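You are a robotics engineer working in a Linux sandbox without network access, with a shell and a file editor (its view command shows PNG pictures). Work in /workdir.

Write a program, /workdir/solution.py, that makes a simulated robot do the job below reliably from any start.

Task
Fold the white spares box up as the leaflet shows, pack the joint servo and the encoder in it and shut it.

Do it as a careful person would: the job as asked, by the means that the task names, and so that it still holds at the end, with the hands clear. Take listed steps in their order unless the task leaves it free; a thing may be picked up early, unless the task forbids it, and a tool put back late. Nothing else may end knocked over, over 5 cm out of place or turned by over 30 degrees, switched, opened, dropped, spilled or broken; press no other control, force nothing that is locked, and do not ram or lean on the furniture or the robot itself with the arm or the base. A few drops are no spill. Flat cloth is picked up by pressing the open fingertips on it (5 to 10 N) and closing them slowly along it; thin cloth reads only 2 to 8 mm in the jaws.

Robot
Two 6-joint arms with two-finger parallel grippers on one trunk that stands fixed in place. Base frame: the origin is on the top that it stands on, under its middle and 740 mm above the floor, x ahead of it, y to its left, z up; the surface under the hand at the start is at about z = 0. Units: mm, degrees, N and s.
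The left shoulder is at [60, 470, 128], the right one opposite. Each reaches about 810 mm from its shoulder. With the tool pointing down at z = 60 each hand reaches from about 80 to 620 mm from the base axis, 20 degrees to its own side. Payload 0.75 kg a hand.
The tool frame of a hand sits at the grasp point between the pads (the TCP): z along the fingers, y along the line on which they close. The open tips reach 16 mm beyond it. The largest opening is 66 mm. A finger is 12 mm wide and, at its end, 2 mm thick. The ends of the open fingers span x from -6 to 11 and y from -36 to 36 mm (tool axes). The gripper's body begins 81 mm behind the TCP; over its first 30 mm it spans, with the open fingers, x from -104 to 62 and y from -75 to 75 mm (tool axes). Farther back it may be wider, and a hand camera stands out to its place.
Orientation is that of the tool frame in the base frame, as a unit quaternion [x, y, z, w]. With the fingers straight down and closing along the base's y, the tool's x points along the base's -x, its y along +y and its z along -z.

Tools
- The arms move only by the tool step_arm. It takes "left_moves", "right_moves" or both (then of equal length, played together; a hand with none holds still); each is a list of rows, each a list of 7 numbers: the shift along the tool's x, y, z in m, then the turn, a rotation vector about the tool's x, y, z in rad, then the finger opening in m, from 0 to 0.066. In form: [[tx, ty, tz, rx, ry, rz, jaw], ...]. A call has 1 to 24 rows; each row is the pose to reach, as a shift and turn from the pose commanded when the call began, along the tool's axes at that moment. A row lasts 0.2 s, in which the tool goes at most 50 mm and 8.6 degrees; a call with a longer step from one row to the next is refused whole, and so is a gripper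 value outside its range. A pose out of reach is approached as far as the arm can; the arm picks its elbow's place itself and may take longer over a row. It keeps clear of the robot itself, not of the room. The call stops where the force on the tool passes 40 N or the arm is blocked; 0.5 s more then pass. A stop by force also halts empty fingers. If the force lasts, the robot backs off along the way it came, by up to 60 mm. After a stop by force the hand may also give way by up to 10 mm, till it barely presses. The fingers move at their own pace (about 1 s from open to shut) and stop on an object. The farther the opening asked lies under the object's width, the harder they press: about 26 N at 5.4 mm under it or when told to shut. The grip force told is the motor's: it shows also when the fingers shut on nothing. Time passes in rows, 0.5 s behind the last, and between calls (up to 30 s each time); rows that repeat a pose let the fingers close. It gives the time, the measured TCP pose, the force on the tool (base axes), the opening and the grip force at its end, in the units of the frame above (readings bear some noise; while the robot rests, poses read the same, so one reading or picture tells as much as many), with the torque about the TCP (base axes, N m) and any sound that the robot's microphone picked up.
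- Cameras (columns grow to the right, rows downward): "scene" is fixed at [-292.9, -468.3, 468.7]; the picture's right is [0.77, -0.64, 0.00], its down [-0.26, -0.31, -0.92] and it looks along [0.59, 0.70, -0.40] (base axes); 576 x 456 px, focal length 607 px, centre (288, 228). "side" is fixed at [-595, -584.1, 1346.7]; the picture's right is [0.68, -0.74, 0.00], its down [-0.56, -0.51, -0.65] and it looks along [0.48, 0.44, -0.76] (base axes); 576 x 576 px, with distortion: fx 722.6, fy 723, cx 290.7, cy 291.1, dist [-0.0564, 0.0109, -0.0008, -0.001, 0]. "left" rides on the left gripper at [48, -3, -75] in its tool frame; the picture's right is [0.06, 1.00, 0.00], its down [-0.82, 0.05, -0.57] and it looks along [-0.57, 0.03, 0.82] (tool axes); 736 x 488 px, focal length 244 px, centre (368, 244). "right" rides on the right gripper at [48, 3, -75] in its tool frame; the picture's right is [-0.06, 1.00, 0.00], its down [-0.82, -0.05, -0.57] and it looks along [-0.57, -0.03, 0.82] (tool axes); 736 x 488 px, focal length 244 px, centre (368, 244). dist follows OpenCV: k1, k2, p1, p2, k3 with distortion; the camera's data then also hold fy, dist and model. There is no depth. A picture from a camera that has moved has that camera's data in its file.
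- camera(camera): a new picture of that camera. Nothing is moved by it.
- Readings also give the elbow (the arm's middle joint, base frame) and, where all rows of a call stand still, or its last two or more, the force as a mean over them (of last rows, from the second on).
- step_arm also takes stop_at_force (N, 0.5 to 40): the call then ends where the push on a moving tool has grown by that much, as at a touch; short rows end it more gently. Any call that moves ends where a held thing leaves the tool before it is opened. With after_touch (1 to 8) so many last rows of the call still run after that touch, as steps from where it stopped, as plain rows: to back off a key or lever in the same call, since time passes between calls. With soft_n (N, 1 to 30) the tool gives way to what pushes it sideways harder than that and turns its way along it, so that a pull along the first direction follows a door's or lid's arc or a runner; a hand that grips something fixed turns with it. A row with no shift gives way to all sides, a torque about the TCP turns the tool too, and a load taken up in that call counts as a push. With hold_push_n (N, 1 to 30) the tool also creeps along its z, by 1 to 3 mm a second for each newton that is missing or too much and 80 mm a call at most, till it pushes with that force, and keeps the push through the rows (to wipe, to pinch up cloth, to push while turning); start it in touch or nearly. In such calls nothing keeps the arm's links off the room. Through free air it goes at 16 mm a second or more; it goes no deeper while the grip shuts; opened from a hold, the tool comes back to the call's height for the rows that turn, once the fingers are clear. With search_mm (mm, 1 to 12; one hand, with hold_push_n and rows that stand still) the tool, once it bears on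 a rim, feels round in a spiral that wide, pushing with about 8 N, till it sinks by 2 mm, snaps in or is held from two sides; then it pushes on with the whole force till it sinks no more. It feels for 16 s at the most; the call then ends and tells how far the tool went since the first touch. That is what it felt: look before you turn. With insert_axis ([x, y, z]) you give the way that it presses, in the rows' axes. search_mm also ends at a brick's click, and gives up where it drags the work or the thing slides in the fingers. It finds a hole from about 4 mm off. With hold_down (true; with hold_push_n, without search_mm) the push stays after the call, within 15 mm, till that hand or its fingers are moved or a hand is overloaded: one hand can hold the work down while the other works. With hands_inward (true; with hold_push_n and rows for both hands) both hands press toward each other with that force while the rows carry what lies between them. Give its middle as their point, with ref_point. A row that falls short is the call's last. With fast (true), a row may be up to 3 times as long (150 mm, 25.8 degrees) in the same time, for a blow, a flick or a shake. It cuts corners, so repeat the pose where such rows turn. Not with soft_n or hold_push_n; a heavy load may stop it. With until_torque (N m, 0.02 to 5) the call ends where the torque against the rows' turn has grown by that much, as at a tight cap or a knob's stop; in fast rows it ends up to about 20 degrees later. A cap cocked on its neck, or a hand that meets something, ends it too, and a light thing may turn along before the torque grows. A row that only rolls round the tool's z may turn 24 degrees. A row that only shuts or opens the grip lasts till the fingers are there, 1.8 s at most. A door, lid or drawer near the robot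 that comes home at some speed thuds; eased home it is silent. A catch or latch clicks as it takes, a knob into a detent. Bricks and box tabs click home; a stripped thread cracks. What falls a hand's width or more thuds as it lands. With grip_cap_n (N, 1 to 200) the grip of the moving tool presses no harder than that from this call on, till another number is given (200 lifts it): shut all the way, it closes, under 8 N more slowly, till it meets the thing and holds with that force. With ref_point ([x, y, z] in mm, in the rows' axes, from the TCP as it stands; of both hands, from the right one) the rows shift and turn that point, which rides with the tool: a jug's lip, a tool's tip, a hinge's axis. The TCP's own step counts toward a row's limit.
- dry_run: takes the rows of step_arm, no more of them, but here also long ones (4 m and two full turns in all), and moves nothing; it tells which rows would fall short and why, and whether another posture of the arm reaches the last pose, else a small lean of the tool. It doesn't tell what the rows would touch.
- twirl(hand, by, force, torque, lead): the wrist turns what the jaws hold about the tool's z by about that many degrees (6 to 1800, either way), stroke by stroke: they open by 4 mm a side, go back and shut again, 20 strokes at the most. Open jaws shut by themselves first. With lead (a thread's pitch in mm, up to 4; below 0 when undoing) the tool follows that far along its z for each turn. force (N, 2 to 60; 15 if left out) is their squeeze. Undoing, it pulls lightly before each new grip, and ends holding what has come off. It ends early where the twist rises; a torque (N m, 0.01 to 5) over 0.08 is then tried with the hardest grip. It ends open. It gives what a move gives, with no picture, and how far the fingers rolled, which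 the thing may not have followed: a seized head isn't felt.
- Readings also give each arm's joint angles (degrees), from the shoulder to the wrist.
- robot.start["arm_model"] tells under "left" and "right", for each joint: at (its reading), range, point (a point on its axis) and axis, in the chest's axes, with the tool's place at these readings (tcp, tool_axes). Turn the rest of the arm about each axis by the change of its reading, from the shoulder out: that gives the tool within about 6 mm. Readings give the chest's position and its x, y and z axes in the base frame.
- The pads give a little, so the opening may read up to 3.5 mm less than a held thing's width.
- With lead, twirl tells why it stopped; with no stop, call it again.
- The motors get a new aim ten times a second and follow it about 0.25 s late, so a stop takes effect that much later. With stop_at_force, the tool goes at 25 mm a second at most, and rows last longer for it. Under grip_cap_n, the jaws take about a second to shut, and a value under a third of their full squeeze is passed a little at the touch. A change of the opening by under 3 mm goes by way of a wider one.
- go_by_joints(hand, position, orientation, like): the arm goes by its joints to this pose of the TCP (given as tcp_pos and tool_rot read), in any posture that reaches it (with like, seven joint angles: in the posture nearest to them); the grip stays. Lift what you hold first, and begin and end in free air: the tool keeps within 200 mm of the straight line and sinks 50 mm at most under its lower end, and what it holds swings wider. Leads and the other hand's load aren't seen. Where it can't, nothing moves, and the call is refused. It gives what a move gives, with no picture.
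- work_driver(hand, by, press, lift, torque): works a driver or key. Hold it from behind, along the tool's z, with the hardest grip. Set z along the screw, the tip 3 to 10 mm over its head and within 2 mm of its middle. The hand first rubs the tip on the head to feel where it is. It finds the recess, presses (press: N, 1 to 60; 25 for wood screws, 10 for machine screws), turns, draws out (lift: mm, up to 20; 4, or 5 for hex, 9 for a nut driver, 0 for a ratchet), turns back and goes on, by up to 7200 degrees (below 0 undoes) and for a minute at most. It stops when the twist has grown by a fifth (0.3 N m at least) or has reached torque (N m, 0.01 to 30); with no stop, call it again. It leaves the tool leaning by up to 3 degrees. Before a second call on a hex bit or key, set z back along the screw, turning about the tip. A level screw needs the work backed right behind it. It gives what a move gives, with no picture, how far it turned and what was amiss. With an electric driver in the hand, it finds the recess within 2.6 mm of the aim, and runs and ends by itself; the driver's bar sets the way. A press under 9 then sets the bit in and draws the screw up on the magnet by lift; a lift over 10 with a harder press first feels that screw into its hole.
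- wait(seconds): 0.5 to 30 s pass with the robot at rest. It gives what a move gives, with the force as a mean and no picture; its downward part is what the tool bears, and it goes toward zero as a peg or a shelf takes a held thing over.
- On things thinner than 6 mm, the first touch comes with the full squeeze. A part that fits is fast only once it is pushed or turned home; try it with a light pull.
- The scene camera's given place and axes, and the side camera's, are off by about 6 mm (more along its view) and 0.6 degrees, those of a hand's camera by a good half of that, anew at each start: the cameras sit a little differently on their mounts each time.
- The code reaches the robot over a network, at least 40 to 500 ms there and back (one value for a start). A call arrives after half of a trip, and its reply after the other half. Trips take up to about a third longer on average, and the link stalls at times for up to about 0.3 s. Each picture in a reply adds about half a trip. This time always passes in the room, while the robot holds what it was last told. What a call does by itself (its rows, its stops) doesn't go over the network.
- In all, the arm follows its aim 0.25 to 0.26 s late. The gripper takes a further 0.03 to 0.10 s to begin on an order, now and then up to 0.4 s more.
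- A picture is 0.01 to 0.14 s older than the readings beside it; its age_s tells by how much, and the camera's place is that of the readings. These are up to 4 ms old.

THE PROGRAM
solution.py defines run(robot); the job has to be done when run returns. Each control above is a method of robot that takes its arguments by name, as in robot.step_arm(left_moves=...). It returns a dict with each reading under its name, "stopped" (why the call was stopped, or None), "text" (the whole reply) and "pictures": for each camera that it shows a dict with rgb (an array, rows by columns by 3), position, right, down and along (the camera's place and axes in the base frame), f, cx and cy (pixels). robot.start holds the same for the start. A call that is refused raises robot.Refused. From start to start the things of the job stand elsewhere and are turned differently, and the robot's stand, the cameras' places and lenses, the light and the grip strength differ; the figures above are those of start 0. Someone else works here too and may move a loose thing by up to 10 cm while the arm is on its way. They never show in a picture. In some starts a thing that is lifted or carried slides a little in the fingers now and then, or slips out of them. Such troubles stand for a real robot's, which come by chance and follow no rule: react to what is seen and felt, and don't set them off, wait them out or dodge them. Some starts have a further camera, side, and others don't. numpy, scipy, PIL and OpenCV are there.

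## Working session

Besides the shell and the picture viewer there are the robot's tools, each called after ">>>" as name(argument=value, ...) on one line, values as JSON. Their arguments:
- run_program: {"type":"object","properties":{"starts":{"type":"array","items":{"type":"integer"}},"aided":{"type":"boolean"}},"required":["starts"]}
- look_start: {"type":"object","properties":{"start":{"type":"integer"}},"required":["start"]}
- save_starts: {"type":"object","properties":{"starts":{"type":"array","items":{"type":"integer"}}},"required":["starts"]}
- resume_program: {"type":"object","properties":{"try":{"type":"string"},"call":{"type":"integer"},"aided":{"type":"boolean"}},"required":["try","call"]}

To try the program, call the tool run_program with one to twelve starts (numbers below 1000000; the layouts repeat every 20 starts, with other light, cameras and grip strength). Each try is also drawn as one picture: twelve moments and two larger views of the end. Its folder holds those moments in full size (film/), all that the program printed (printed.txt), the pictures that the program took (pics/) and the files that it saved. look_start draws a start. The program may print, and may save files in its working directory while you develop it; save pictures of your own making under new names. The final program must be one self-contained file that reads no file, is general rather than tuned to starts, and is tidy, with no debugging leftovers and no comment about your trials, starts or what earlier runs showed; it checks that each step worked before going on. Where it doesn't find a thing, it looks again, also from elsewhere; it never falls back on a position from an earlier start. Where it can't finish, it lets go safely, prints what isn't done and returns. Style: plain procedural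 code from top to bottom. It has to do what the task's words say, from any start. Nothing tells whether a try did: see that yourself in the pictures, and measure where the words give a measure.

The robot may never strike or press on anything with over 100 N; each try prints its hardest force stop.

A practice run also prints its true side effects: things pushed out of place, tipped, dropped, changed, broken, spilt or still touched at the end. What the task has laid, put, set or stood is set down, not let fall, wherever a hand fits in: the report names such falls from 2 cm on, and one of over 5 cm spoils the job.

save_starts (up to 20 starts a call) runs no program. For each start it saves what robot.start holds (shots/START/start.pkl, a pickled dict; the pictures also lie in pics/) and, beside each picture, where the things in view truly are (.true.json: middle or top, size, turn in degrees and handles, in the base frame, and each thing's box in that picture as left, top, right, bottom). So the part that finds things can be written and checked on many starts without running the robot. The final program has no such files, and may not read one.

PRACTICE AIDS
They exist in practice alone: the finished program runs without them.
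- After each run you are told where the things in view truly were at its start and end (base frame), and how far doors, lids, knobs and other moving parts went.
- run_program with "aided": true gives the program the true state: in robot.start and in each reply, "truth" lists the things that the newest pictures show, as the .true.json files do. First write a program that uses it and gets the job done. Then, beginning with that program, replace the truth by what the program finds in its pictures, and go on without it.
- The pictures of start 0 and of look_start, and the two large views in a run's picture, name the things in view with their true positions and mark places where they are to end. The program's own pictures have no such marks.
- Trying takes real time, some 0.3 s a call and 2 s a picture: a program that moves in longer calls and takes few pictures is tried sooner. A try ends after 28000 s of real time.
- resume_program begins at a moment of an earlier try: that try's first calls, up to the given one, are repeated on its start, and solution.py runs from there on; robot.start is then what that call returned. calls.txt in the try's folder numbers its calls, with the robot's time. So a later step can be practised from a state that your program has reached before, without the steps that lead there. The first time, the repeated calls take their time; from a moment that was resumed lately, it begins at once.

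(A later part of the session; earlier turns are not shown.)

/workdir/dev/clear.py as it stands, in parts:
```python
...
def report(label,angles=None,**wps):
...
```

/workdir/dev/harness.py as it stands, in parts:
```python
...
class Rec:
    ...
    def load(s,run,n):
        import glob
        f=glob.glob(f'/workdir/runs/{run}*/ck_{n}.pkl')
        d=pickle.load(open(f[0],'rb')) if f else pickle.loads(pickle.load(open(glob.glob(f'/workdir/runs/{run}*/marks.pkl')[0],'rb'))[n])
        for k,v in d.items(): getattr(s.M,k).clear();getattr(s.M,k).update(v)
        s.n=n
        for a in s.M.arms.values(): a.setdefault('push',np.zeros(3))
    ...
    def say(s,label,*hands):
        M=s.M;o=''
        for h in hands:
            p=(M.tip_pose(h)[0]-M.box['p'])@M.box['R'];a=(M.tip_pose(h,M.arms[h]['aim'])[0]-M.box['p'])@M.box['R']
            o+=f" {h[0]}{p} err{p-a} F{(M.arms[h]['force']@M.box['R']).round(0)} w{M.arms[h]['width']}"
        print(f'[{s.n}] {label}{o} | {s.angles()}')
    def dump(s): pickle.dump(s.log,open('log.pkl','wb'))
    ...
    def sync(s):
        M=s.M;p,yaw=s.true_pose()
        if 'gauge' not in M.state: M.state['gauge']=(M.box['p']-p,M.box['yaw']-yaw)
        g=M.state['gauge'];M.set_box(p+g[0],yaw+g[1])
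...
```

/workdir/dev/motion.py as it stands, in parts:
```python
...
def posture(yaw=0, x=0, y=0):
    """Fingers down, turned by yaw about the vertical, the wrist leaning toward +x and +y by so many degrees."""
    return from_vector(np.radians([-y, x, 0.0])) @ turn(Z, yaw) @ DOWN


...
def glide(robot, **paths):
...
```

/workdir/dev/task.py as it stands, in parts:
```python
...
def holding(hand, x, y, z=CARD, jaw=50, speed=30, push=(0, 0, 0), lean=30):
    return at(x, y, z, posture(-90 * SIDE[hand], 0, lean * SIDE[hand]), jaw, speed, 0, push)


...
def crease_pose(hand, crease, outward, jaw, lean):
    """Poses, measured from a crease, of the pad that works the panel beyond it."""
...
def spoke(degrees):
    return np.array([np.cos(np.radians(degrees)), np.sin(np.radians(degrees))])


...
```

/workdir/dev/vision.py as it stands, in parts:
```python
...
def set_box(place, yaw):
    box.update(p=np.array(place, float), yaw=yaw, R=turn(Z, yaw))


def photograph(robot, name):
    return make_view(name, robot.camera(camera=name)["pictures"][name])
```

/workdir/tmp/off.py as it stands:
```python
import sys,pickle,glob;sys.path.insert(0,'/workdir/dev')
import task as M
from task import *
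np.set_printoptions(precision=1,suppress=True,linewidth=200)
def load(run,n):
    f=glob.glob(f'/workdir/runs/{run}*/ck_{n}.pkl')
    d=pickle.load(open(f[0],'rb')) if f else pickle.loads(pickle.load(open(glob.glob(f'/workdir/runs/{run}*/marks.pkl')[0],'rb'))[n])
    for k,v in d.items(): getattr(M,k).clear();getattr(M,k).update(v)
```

>>> resume_program(try="046_start11", call=106, aided=true)

```text
start 11: the program ran to its end; ended at 340 s after 25 calls; force stops 0; side effects: spares box is still touched; picture: runs/047_start11/film.png
truly, at the start (base frame, mm): white spares box middle [225.0, 24.0, 2.0], turned 18.0 degrees; joint servo middle [158.0, -214.0, 10.0], turned -31.0 degrees; white spares box inside top [225.0, 25.0, 3.0], turned 18.0 degrees; encoder middle [461.0, -129.0, 10.0], turned -26.0 degrees; white spares box right side middle [322.0, 55.0, 2.0], turned to -0.0 degrees (shut 90.0, open 0.0); white spares box right front ear middle [354.0, -48.0, 2.0], turned to -0.0 degrees (shut 90.0, open 0.0); white spares box right back ear middle [289.0, 155.0, 2.0], turned to 0.0 degrees (shut 90.0, open 0.0); white spares box front wall middle [258.0, -77.0, 2.0], turned to -0.0 degrees (shut 90.0, open 0.0); white spares box wall top middle [266.0, -104.0, 2.0], turned to -0.0 degrees (shut 90.0, open 0.0); white spares box back wall middle [193.0, 125.0, 2.0], turned to -0.0 degrees (shut 90.0, open 0.0); white spares box inner wall middle [275.0, -130.0, 2.0], turned to 0.0 degrees (shut 90.0, open 0.0); leaflet middle [607.0, 26.0, 133.0], turned -90.0 degrees; red patch lead middle [317.0, -291.0, 3.0]; white spares box left side middle [129.0, -7.0, 2.0], turned to -0.0 degrees (shut 90.0, open 0.0); white spares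 box right lid wing middle [248.0, 252.0, 2.0], turned to 0.0 degrees (shut 90.0, open 0.0); white spares box left front ear middle [162.0, -109.0, 2.0], turned to -0.0 degrees (shut 90.0, open 0.0)
truly, at the end (base frame, mm): white spares box middle [209.0, 44.0, 2.0], turned 7.0 degrees; joint servo middle [158.0, -214.0, 10.0], turned -31.0 degrees; white spares box inside top [208.0, 46.0, 3.0], turned 7.0 degrees; encoder middle [461.0, -129.0, 10.0], turned -26.0 degrees; white spares box right front ear middle [265.0, -28.0, 26.0], turned to 89.6 degrees (shut 90.0, open 0.0); white spares box front wall middle [218.0, -37.0, 26.0], turned to 89.5 degrees (shut 90.0, open 0.0); white spares box inner wall middle [217.0, -30.0, 28.0], turned to 100.2 degrees (shut 90.0, open 0.0); white spares box wall top middle [218.0, -34.0, 51.0], turned to 78.8 degrees (shut 90.0, open 0.0); white spares box left side middle [133.0, 35.0, 26.0], turned to 91.0 degrees (shut 90.0, open 0.0); white spares box left back ear middle [151.0, 121.0, 25.0], turned to 80.7 degrees (shut 90.0, open 0.0); white spares box left front ear middle [171.0, -39.0, 26.0], turned to 89.6 degrees (shut 90.0, open 0.0); white spares box right back ear middle [248.0, 132.0, 26.0], turned to 80.5 degrees (shut 90.0, open 0.0); white spares box right side middle [285.0, 53.0, 26.0], turned to 90.0 degrees (shut 90.0, open 0.0); white spares box back wall middle [197.0, 150.0, 2.0], turned to 0.2 degrees (shut 90.0, open 0.0); white spares box lid middle [185.0, 250.0, 2.0], turned to -0.2 degrees (shut 90.0, open 0.0); white spares box left lid wing middle [94.0, 243.0, 2.0], turned to 0.2 degrees (shut 90.0, open 0.0)
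truly, parts that move: white spares box right side turns from 90 (shut) to 0 (open) degrees: -0 at the start, -0 to 90.3 on the way, 90 at the end; white spares box right front ear turns from 90 (shut) to 0 (open) degrees: -0 at the start, -0 to 108.3 on the way, 89.6 at the end; white spares box right back ear turns from 90 (shut) to 0 (open) degrees: 0 at the start, 0 to 80.6 on the way, 80.5 at the end; white spares box front wall turns from 90 (shut) to 0 (open) degrees: -0 at the start, -0 to 91.3 on the way, 89.5 at the end; white spares box wall top turns from 90 (shut) to 0 (open) degrees: -0 at the start, -1.4 to 97.5 on the way, 78.8 at the end; white spares box back wall turns from 90 (shut) to 0 (open) degrees: -0 at the start, -0 to 0.2 on the way, 0.2 at the end; white spares box inner wall turns from 90 (shut) to 0 (open) degrees: 0 at the start, -0.1 to 109.3 on the way, 100.2 at the end; white spares box left side turns from 90 (shut) to 0 (open) degrees: -0 at the start, -0 to 91.4 on the way, 91 at the end
BE=81 RS=90 LFE=90 RFE=90
[116] rest r[  -6.6 -157.7  111.9] err[ 1.4  0.6 -0.7] F[3. 4. 1.] w30.5 l[-14.5  11.    3. ] err[ 0.5  1.  -1. ] F[ 2.  4. 19.] w0.0 | box[209, 45, 2],7,t0 LS=91 LBE=81 IW=24 RBE=81 RS=90 WT=1 LFE=90 RFE=90 FW=33
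== checkpoint curled: call 116, t 311.3, real 45
[118] (-122, 50) r[  35.1 -127.6   43.6] err[ 0.1 -0.5 -0.3] F[ 0. -2. -0.] w16.1 | box[209, 45, 2],7,t0 IW=25 WT=2 FW=49 LS=91 RFE=90 LBE=81 RBE=81 RS=90 LFE=90
[119] (-100, 60) r[  35.9 -106.4   53.8] err[ 0.9 -1.2 -0.1] F[ 1. -2.  1.] w16.0 | box[209, 45, 2],7,t0 WT=2 IW=25 RFE=90 FW=71 LS=91 LBE=81 RBE=81 RS=90 LFE=90
[120] (-85, 64) r[ 35.5 -91.4  57.2] err[ 0.5 -1.2 -0.7] F[ 3. -0. -1.] w16.1 | box[209, 45, 2],7,t0 WT=2 IW=25 RFE=90 FW=84 LS=91 LBE=81 RBE=81 RS=90 LFE=90
[121] (-75, 64) r[ 34.4 -81.8  56. ] err[-0.6 -1.7 -1.9] F[-1. -7.  4.] w16.9 | box[209, 45, 1],7,t0 WT=11 RFE=96 IW=32 FW=91 LS=91 LBE=81 RBE=81 RS=90 LFE=96
[122] (-69, 59) r[ 34.3 -77.8  51.4] err[-0.7 -0.8 -0.9] F[ -4. -10.   6.] w21.1 | box[209, 45, 1],7,t0 WT=41 RFE=108 IW=38 FW=91 LS=91 LBE=81 RBE=81 RS=90 LFE=108
[123] (-66, 52) r[ 34.2 -75.7  45.1] err[-0.8  0.3 -1.2] F[ 2. -0.  6.] w23.7 | box[209, 45, 2],7,t0 RFE=91 WT=72 FW=90 IW=38 LS=91 LBE=81 RBE=81 RS=90 LFE=90
[124] (-67, 43) r[ 33.9 -76.7  38.5] err[-1.1  0.2 -0.9] F[-1.  1.  4.] w22.2 | box[209, 45, 2],7,t0 RFE=90 WT=95 FW=88 IW=42 LS=91 LBE=81 RBE=81 LFE=90 RS=90
[125] (-61, 27) r[ 34.4 -75.   24. ] err[-0.6 -1.2 -1.2] F[1. 3. 3.] w27.0 | box[209, 45, 2],7,t0 RFE=90 WT=98 FW=89 IW=57 LS=91 LBE=81 LFE=90 RS=90 RBE=81
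[126] (-57, 14) r[ 33.6 -73.3  12.7] err[-1.4 -1.8 -1.3] F[-3. -2. -1.] w29.6 | box[209, 45, 2],7,t0 RFE=90 IW=62 FW=89 WT=97 LS=91 LBE=81 RS=90 LFE=90 RBE=81
[127] (-59, 8) r[ 33.9 -71.8  10.3] err[-1.1  0.7  2.3] F[-1.  0.  3.] w27.3 | box[209, 45, 2],7,t0 RFE=90 IW=62 FW=89 WT=97 LS=91 LBE=81 RS=90 LFE=90 RBE=81
[128] 20 r[ 33.6 -72.   10.8] err[-1.4  4.   2.8] F[ 4. 10.  2.] w22.8 | box[209, 44, 2],7,t0 RFE=90 IW=69 FW=89 WT=92 LS=91 LBE=81 RS=90 LFE=90 RBE=80
[129] shut r[ 33.5 -78.7  12.2] err[-1.5  0.9  4.2] F[-3. -4.  0.] w8.4 | box[209, 44, 2],7,t0 RFE=90 IW=109 FW=90 WT=71 LS=91 LBE=81 LFE=90 RS=90 RBE=80
[130] down r[ 33.5 -78.9  11.5] err[-1.5  0.7  3.5] F[-1. -3. 11.] w8.5 | box[209, 44, 2],7,t0 RFE=90 FW=90 IW=103 WT=78 LS=91 LBE=81 LFE=90 RBE=80 RS=90
[131] open r[ 33.8 -80.3   6.6] err[-1.2 -0.8 -1.4] F[-1. -1. -2.] w24.6 | box[209, 44, 2],7,t0 RFE=90 FW=90 IW=100 WT=79 LS=91 LBE=81 LFE=90 RBE=80 RS=90
```

```bash
cd /workdir; grep -n "call" runs/047_start11/printed.txt | head; tail -8 runs/047_start11/calls.txt
cat > solution.py <<'EOF'
import sys; sys.path.insert(0,'/workdir/dev')
import task as M
from task import *
from harness import Rec
def P(y,z,lean,jaw,speed=30,push=(0,0,0)):
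    return at(35,y,z,posture(0,0,-lean),jaw,speed,jaw/2,push)
def run(robot):
    robot=Rec(robot,M); robot.load('047',128); robot.sync()
    H=lambda z,speed=30,push=(0,0,0),y=10:at(-15,y,z,posture(0,0,30),0,speed,0,push)
    r=glide(robot,grip_cap_n=200,right=[P(-79.6,8,0,0,30,(0,0,4))]*4);robot.say('shut','right')
    print([k for k in r]);print(r['text'][:300])
    glide(robot,right=[P(-67,8,0,25)]*3);robot.say('open','right')
    glide(robot,right=[P(-67,62,0,25,100),P(-78,62,0,0),P(-78,62,0,0),P(-78,53,0,0)]);robot.say('above','right')
    for f in (10,18,25):
        r=glide(robot,right=[P(-78,53,0,0,30,(0,0,-f))]);robot.say(str(f),'right')
        print([k for k in r if isinstance(r[k],str)],r['text'][:120])
    glide(robot,right=[P(-78,53,0,0),P(-78,100,0,0,100),P(-120,120,0,66,100)],left=[H(4),H(20,60),H(120,100,y=70)]);robot.say('free','right')
    photograph(robot,'scene');photograph(robot,'right');photograph(robot,'left')
    robot.dump()
EOF
```

```text
6:== checkpoint curled: call 116, t 311.3, real 45
124 326.2 s step_arm
125 328.2 s step_arm
126 330.0 s step_arm
127 331.5 s step_arm
128 333.4 s step_arm
129 335.9 s step_arm
130 337.7 s step_arm
131 339.7 s step_arm
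```

>>> resume_program(try="047_start11", call=128, aided=true)

```text
start 11: the program ran to its end; ended at 350 s after 10 calls; force stops 0; side effects: none; picture: runs/048_start11/film.png
truly, at the start (base frame, mm): white spares box middle [225.0, 24.0, 2.0], turned 18.0 degrees; joint servo middle [158.0, -214.0, 10.0], turned -31.0 degrees; white spares box inside top [225.0, 25.0, 3.0], turned 18.0 degrees; encoder middle [461.0, -129.0, 10.0], turned -26.0 degrees; white spares box right side middle [322.0, 55.0, 2.0], turned to -0.0 degrees (shut 90.0, open 0.0); white spares box right front ear middle [354.0, -48.0, 2.0], turned to -0.0 degrees (shut 90.0, open 0.0); white spares box right back ear middle [289.0, 155.0, 2.0], turned to 0.0 degrees (shut 90.0, open 0.0); white spares box front wall middle [258.0, -77.0, 2.0], turned to -0.0 degrees (shut 90.0, open 0.0); white spares box wall top middle [266.0, -104.0, 2.0], turned to -0.0 degrees (shut 90.0, open 0.0); white spares box back wall middle [193.0, 125.0, 2.0], turned to -0.0 degrees (shut 90.0, open 0.0); white spares box inner wall middle [275.0, -130.0, 2.0], turned to 0.0 degrees (shut 90.0, open 0.0); leaflet middle [607.0, 26.0, 133.0], turned -90.0 degrees; red patch lead middle [317.0, -291.0, 3.0]; white spares box left side middle [129.0, -7.0, 2.0], turned to -0.0 degrees (shut 90.0, open 0.0); white spares box right lid wing middle [248.0, 252.0, 2.0], turned to 0.0 degrees (shut 90.0, open 0.0); white spares box left front ear middle [162.0, -109.0, 2.0], turned to -0.0 degrees (shut 90.0, open 0.0)
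truly, at the end (base frame, mm): white spares box middle [209.0, 43.0, 2.0], turned 7.0 degrees; joint servo middle [158.0, -214.0, 10.0], turned -31.0 degrees; white spares box inside top [209.0, 45.0, 3.0], turned 7.0 degrees; encoder middle [461.0, -129.0, 10.0], turned -26.0 degrees; white spares box left back ear middle [151.0, 120.0, 26.0], turned to 80.7 degrees (shut 90.0, open 0.0); white spares box wall top middle [218.0, -35.0, 50.0], turned to 92.8 degrees (shut 90.0, open 0.0); white spares box right back ear middle [248.0, 131.0, 26.0], turned to 80.5 degrees (shut 90.0, open 0.0); white spares box right front ear middle [265.0, -29.0, 26.0], turned to 89.6 degrees (shut 90.0, open 0.0); white spares box back wall middle [197.0, 149.0, 2.0], turned to 0.0 degrees (shut 90.0, open 0.0); white spares box front wall middle [218.0, -38.0, 26.0], turned to 89.4 degrees (shut 90.0, open 0.0); white spares box inner wall middle [217.0, -31.0, 26.0], turned to 86.4 degrees (shut 90.0, open 0.0); white spares box left side middle [133.0, 35.0, 26.0], turned to 91.0 degrees (shut 90.0, open 0.0); white spares box left front ear middle [171.0, -40.0, 26.0], turned to 89.6 degrees (shut 90.0, open 0.0); white spares box right side middle [285.0, 52.0, 26.0], turned to 90.5 degrees (shut 90.0, open 0.0); white spares box lid middle [185.0, 249.0, 2.0], turned to -0.0 degrees (shut 90.0, open 0.0); white spares box left lid wing middle [94.0, 242.0, 2.0], turned to 0.2 degrees (shut 90.0, open 0.0)
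truly, parts that move: white spares box right side turns from 90 (shut) to 0 (open) degrees: -0 at the start, -0 to 90.6 on the way, 90.5 at the end; white spares box right front ear turns from 90 (shut) to 0 (open) degrees: -0 at the start, -0 to 108 on the way, 89.6 at the end; white spares box right back ear turns from 90 (shut) to 0 (open) degrees: 0 at the start, 0 to 80.6 on the way, 80.5 at the end; white spares box front wall turns from 90 (shut) to 0 (open) degrees: -0 at the start, -0 to 91.3 on the way, 89.4 at the end; white spares box wall top turns from 90 (shut) to 0 (open) degrees: -0 at the start, -1.4 to 92.8 on the way, 92.8 at the end; white spares box back wall turns from 90 (shut) to 0 (open) degrees: -0 at the start, -0 to 0.2 on the way, 0 at the end; white spares box inner wall turns from 90 (shut) to 0 (open) degrees: 0 at the start, -0.1 to 109.5 on the way, 86.4 at the end; white spares box left side turns from 90 (shut) to 0 (open) degrees: -0 at the start, -0 to 91.4 on the way, 91 at the end
[129] shut r[ 33.7 -79.   10. ] err[-1.3  0.6  2. ] F[-4. -3. -1.] w8.3 | box[209, 44, 2],7,t0 RFE=90 FW=90 IW=110 WT=71 LS=91 LBE=81 LFE=90 RS=90 RBE=80
['stopped', 'text', 't', 'left_tcp_pos', 'left_tool_rot', 'left_wrist_force', 'left_ft_torque', 'left_grip_width', 'left_gripper_force', 'left_joint angles', 'left_elbow', 'right_tcp_pos', 'right_tool_rot', 'right_wrist_force', 'right_ft_torque', 'right_grip_width', 'right_gripper_force', 'right_joint angles', 'right_elbow', "right joints allow a turn about the tool's z of", 'chest position', 'chest axes', 'truth', 'pictures']
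t: 335.3
left_tcp_pos: [202.4, 69.3, 14.5]
left_tool_rot: [-0.079, 0.966, -0.246, -0.008]
left_wrist_force: [1.4, 2.5, 17.8]
left_ft_torque: [-0.17, -0.04, 0.05]
left_grip_width: 0.0
left_gripper_force: 17.1
left_joint angles: [65.7, 13.3, 0.0, 122.8, 31.2, 19.7, 47.7]
left_elbow: [111.5, 352.6, 403
[130] open r[ 34.7 -79.   11.3] err[-0.3  0.5  3.3] F[-1. -4.  0.] w25.4 | box[209, 44, 2],7,t0 RFE=90 FW=90 IW=104 WT=74 LS=91 LBE=81 LFE=90 RS=90 RBE=80
[131] above r[ 35.  -77.8  53.8] err[0.  0.2 0.8] F[-3. -3. -2.] w0.1 | box[209, 44, 2],7,t0 WT=80 RFE=90 IW=99 FW=90 LS=91 LBE=81 RBE=80 RS=90 LFE=90
   call 132 ['heard'] heard: click, click
[132] 10 r[ 35.3 -77.7  53.6] err[0.3 0.3 0.6] F[ 5.  8. 14.] w0.1 | box[209, 44, 1],7,t0 WT=81 RFE=90 IW=98 FW=90 LS=91 LBE=81 RBE=80 RS=90 LFE=90
['text', 'heard'] t: 341.3
left_tcp_pos: [202.4, 69.3, 14.4]
left_tool_rot: [-0.079, 0.966, -0.246, -0.008]
left_wrist_force: [1.7, 2.6, 1
[133] 18 r[ 35.3 -77.6  53.1] err[0.3 0.4 0.1] F[-1. -1. 16.] w0.1 | box[209, 44, 1],7,t0 RFE=90 WT=86 IW=94 FW=90 LS=91 LBE=81 RBE=80 RS=90 LFE=90
['text'] t: 342.9
left_tcp_pos: [202.4, 69.3, 14.4]
left_tool_rot: [-0.079, 0.966, -0.246, -0.008]
left_wrist_force: [1.0, 1.7, 1
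[134] 25 r[ 35.3 -77.6  52.6] err[ 0.3  0.4 -0.4] F[ 5.  8. 27.] w0.1 | box[209, 44, 1],7,t0 RFE=90 WT=91 IW=88 FW=89 LS=91 LBE=81 RBE=80 RS=90 LFE=90
['text'] t: 344.4
left_tcp_pos: [202.4, 69.2, 14.4]
left_tool_rot: [-0.079, 0.966, -0.246, -0.008]
left_wrist_force: [0.9, 1.8, 1
[135] free r[  36.3 -152.1  119.7] err[ 1.3  0.9 -0.3] F[2. 4. 1.] w65.9 | box[209, 43, 2],7,t0 LBE=81 WT=93 RBE=80 RFE=90 FW=89 IW=86 LS=91 LFE=90 RS=90
```

```bash
cd /workdir
cd tmp; cat > c5.py <<'EOF'
from off import *
load('048',135)
from clear import *
set_box([208,40,0],0)
A0={'right side':90,'left side':90,'right back ear':81,'left back ear':81,'right front ear':90,'left front ear':90,'front wall':90,'wall top':90,'inner wall':90}
H=holding('right',0,-35,3,60,lean=15)
for a,r,lean in ((0,248,-5),(20,241,-5),(40,236,5),(60,205,30),(90,180,15)):
    pose=crease_pose('left',np.array([0,80.1]),(0,1),66,lean)
    report(f'lift {a}',{**A0,'back wall':a},left=pose(*(r*spoke(a))),right=H)
EOF
python c5.py
```

```text
lift 0: l[q [ 36 -14 151   8  43  34] rail-pole 288 zmin 89 leaf 274 cam-lid flap 87 finger-lid 5] r[q [ 72  28  94   4  45 -22] rail-pole 95 zmin 72 leaf 239 cam-wall top 30 finger-inner wall 14] rail-d405 177
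lift 20: l[q [ 41 -24 139   6  64  41] rail-pole 283 zmin 171 leaf 232 cam-lid flap 87 finger-lid flap 2] r[q [ 72  28  94   4  45 -22] rail-pole 95 zmin 72 leaf 239 cam-wall top 30 finger-inner wall 14] rail-d405 161
lift 40: l[q [ 54 -16 119  -1  83  57] rail-pole 257 zmin 235 leaf 199 cam-lid flap 85 finger-lid flap 1] r[q [ 72  28  94   4  45 -22] rail-pole 95 zmin 72 leaf 239 cam-wall top 30 finger-inner wall 14] rail-d405 116
lift 60: l[q [ 67  12  90  -9 108  69] rail-pole 190 zmin 208 leaf 205 rail-lid flap 78 finger-lid flap 1] r[q [ 72  28  94   4  45 -22] rail-pole 95 zmin 72 leaf 239 cam-wall top 30 finger-inner wall 14] rail-d405 18
lift 90: l[q [ 70  21  71  -3 105  71] cam-pole 167 zmin 246 leaf 191 rail-lid flap 36 finger-lid flap 2] r[q [ 72  28  94   4  45 -22] rail-pole 95 zmin 72 leaf 239 d405-lid 26 finger-inner wall 14] finger-d405 0
```

```bash
cd /workdir; ls; wc -l dev/*.py; cat solution.py
```

```text
ck
dev
pics
runs
shots
solution.py
start0
tmp
   49 dev/clear.py
   70 dev/harness.py
  209 dev/motion.py
   21 dev/t_track.py
  166 dev/task.py
  248 dev/vision.py
  763 total
import sys; sys.path.insert(0,'/workdir/dev')
import task as M
from task import *
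from harness import Rec
def P(y,z,lean,jaw,speed=30,push=(0,0,0)):
    return at(35,y,z,posture(0,0,-lean),jaw,speed,jaw/2,push)
def run(robot):
    robot=Rec(robot,M); robot.load('047',128); robot.sync()
    H=lambda z,speed=30,push=(0,0,0),y=10:at(-15,y,z,posture(0,0,30),0,speed,0,push)
    r=glide(robot,grip_cap_n=200,right=[P(-79.6,8,0,0,30,(0,0,4))]*4);robot.say('shut','right')
    print([k for k in r]);print(r['text'][:300])
    glide(robot,right=[P(-67,8,0,25)]*3);robot.say('open','right')
    glide(robot,right=[P(-67,62,0,25,100),P(-78,62,0,0),P(-78,62,0,0),P(-78,53,0,0)]);robot.say('above','right')
    for f in (10,18,25):
        r=glide(robot,right=[P(-78,53,0,0,30,(0,0,-f))]);robot.say(str(f),'right')
        print([k for k in r if isinstance(r[k],str)],r['text'][:120])
    glide(robot,right=[P(-78,53,0,0),P(-78,100,0,0,100),P(-120,120,0,66,100)],left=[H(4),H(20,60),H(120,100,y=70)]);robot.say('free','right')
    photograph(robot,'scene');photograph(robot,'right');photograph(robot,'left')
    robot.dump()
```

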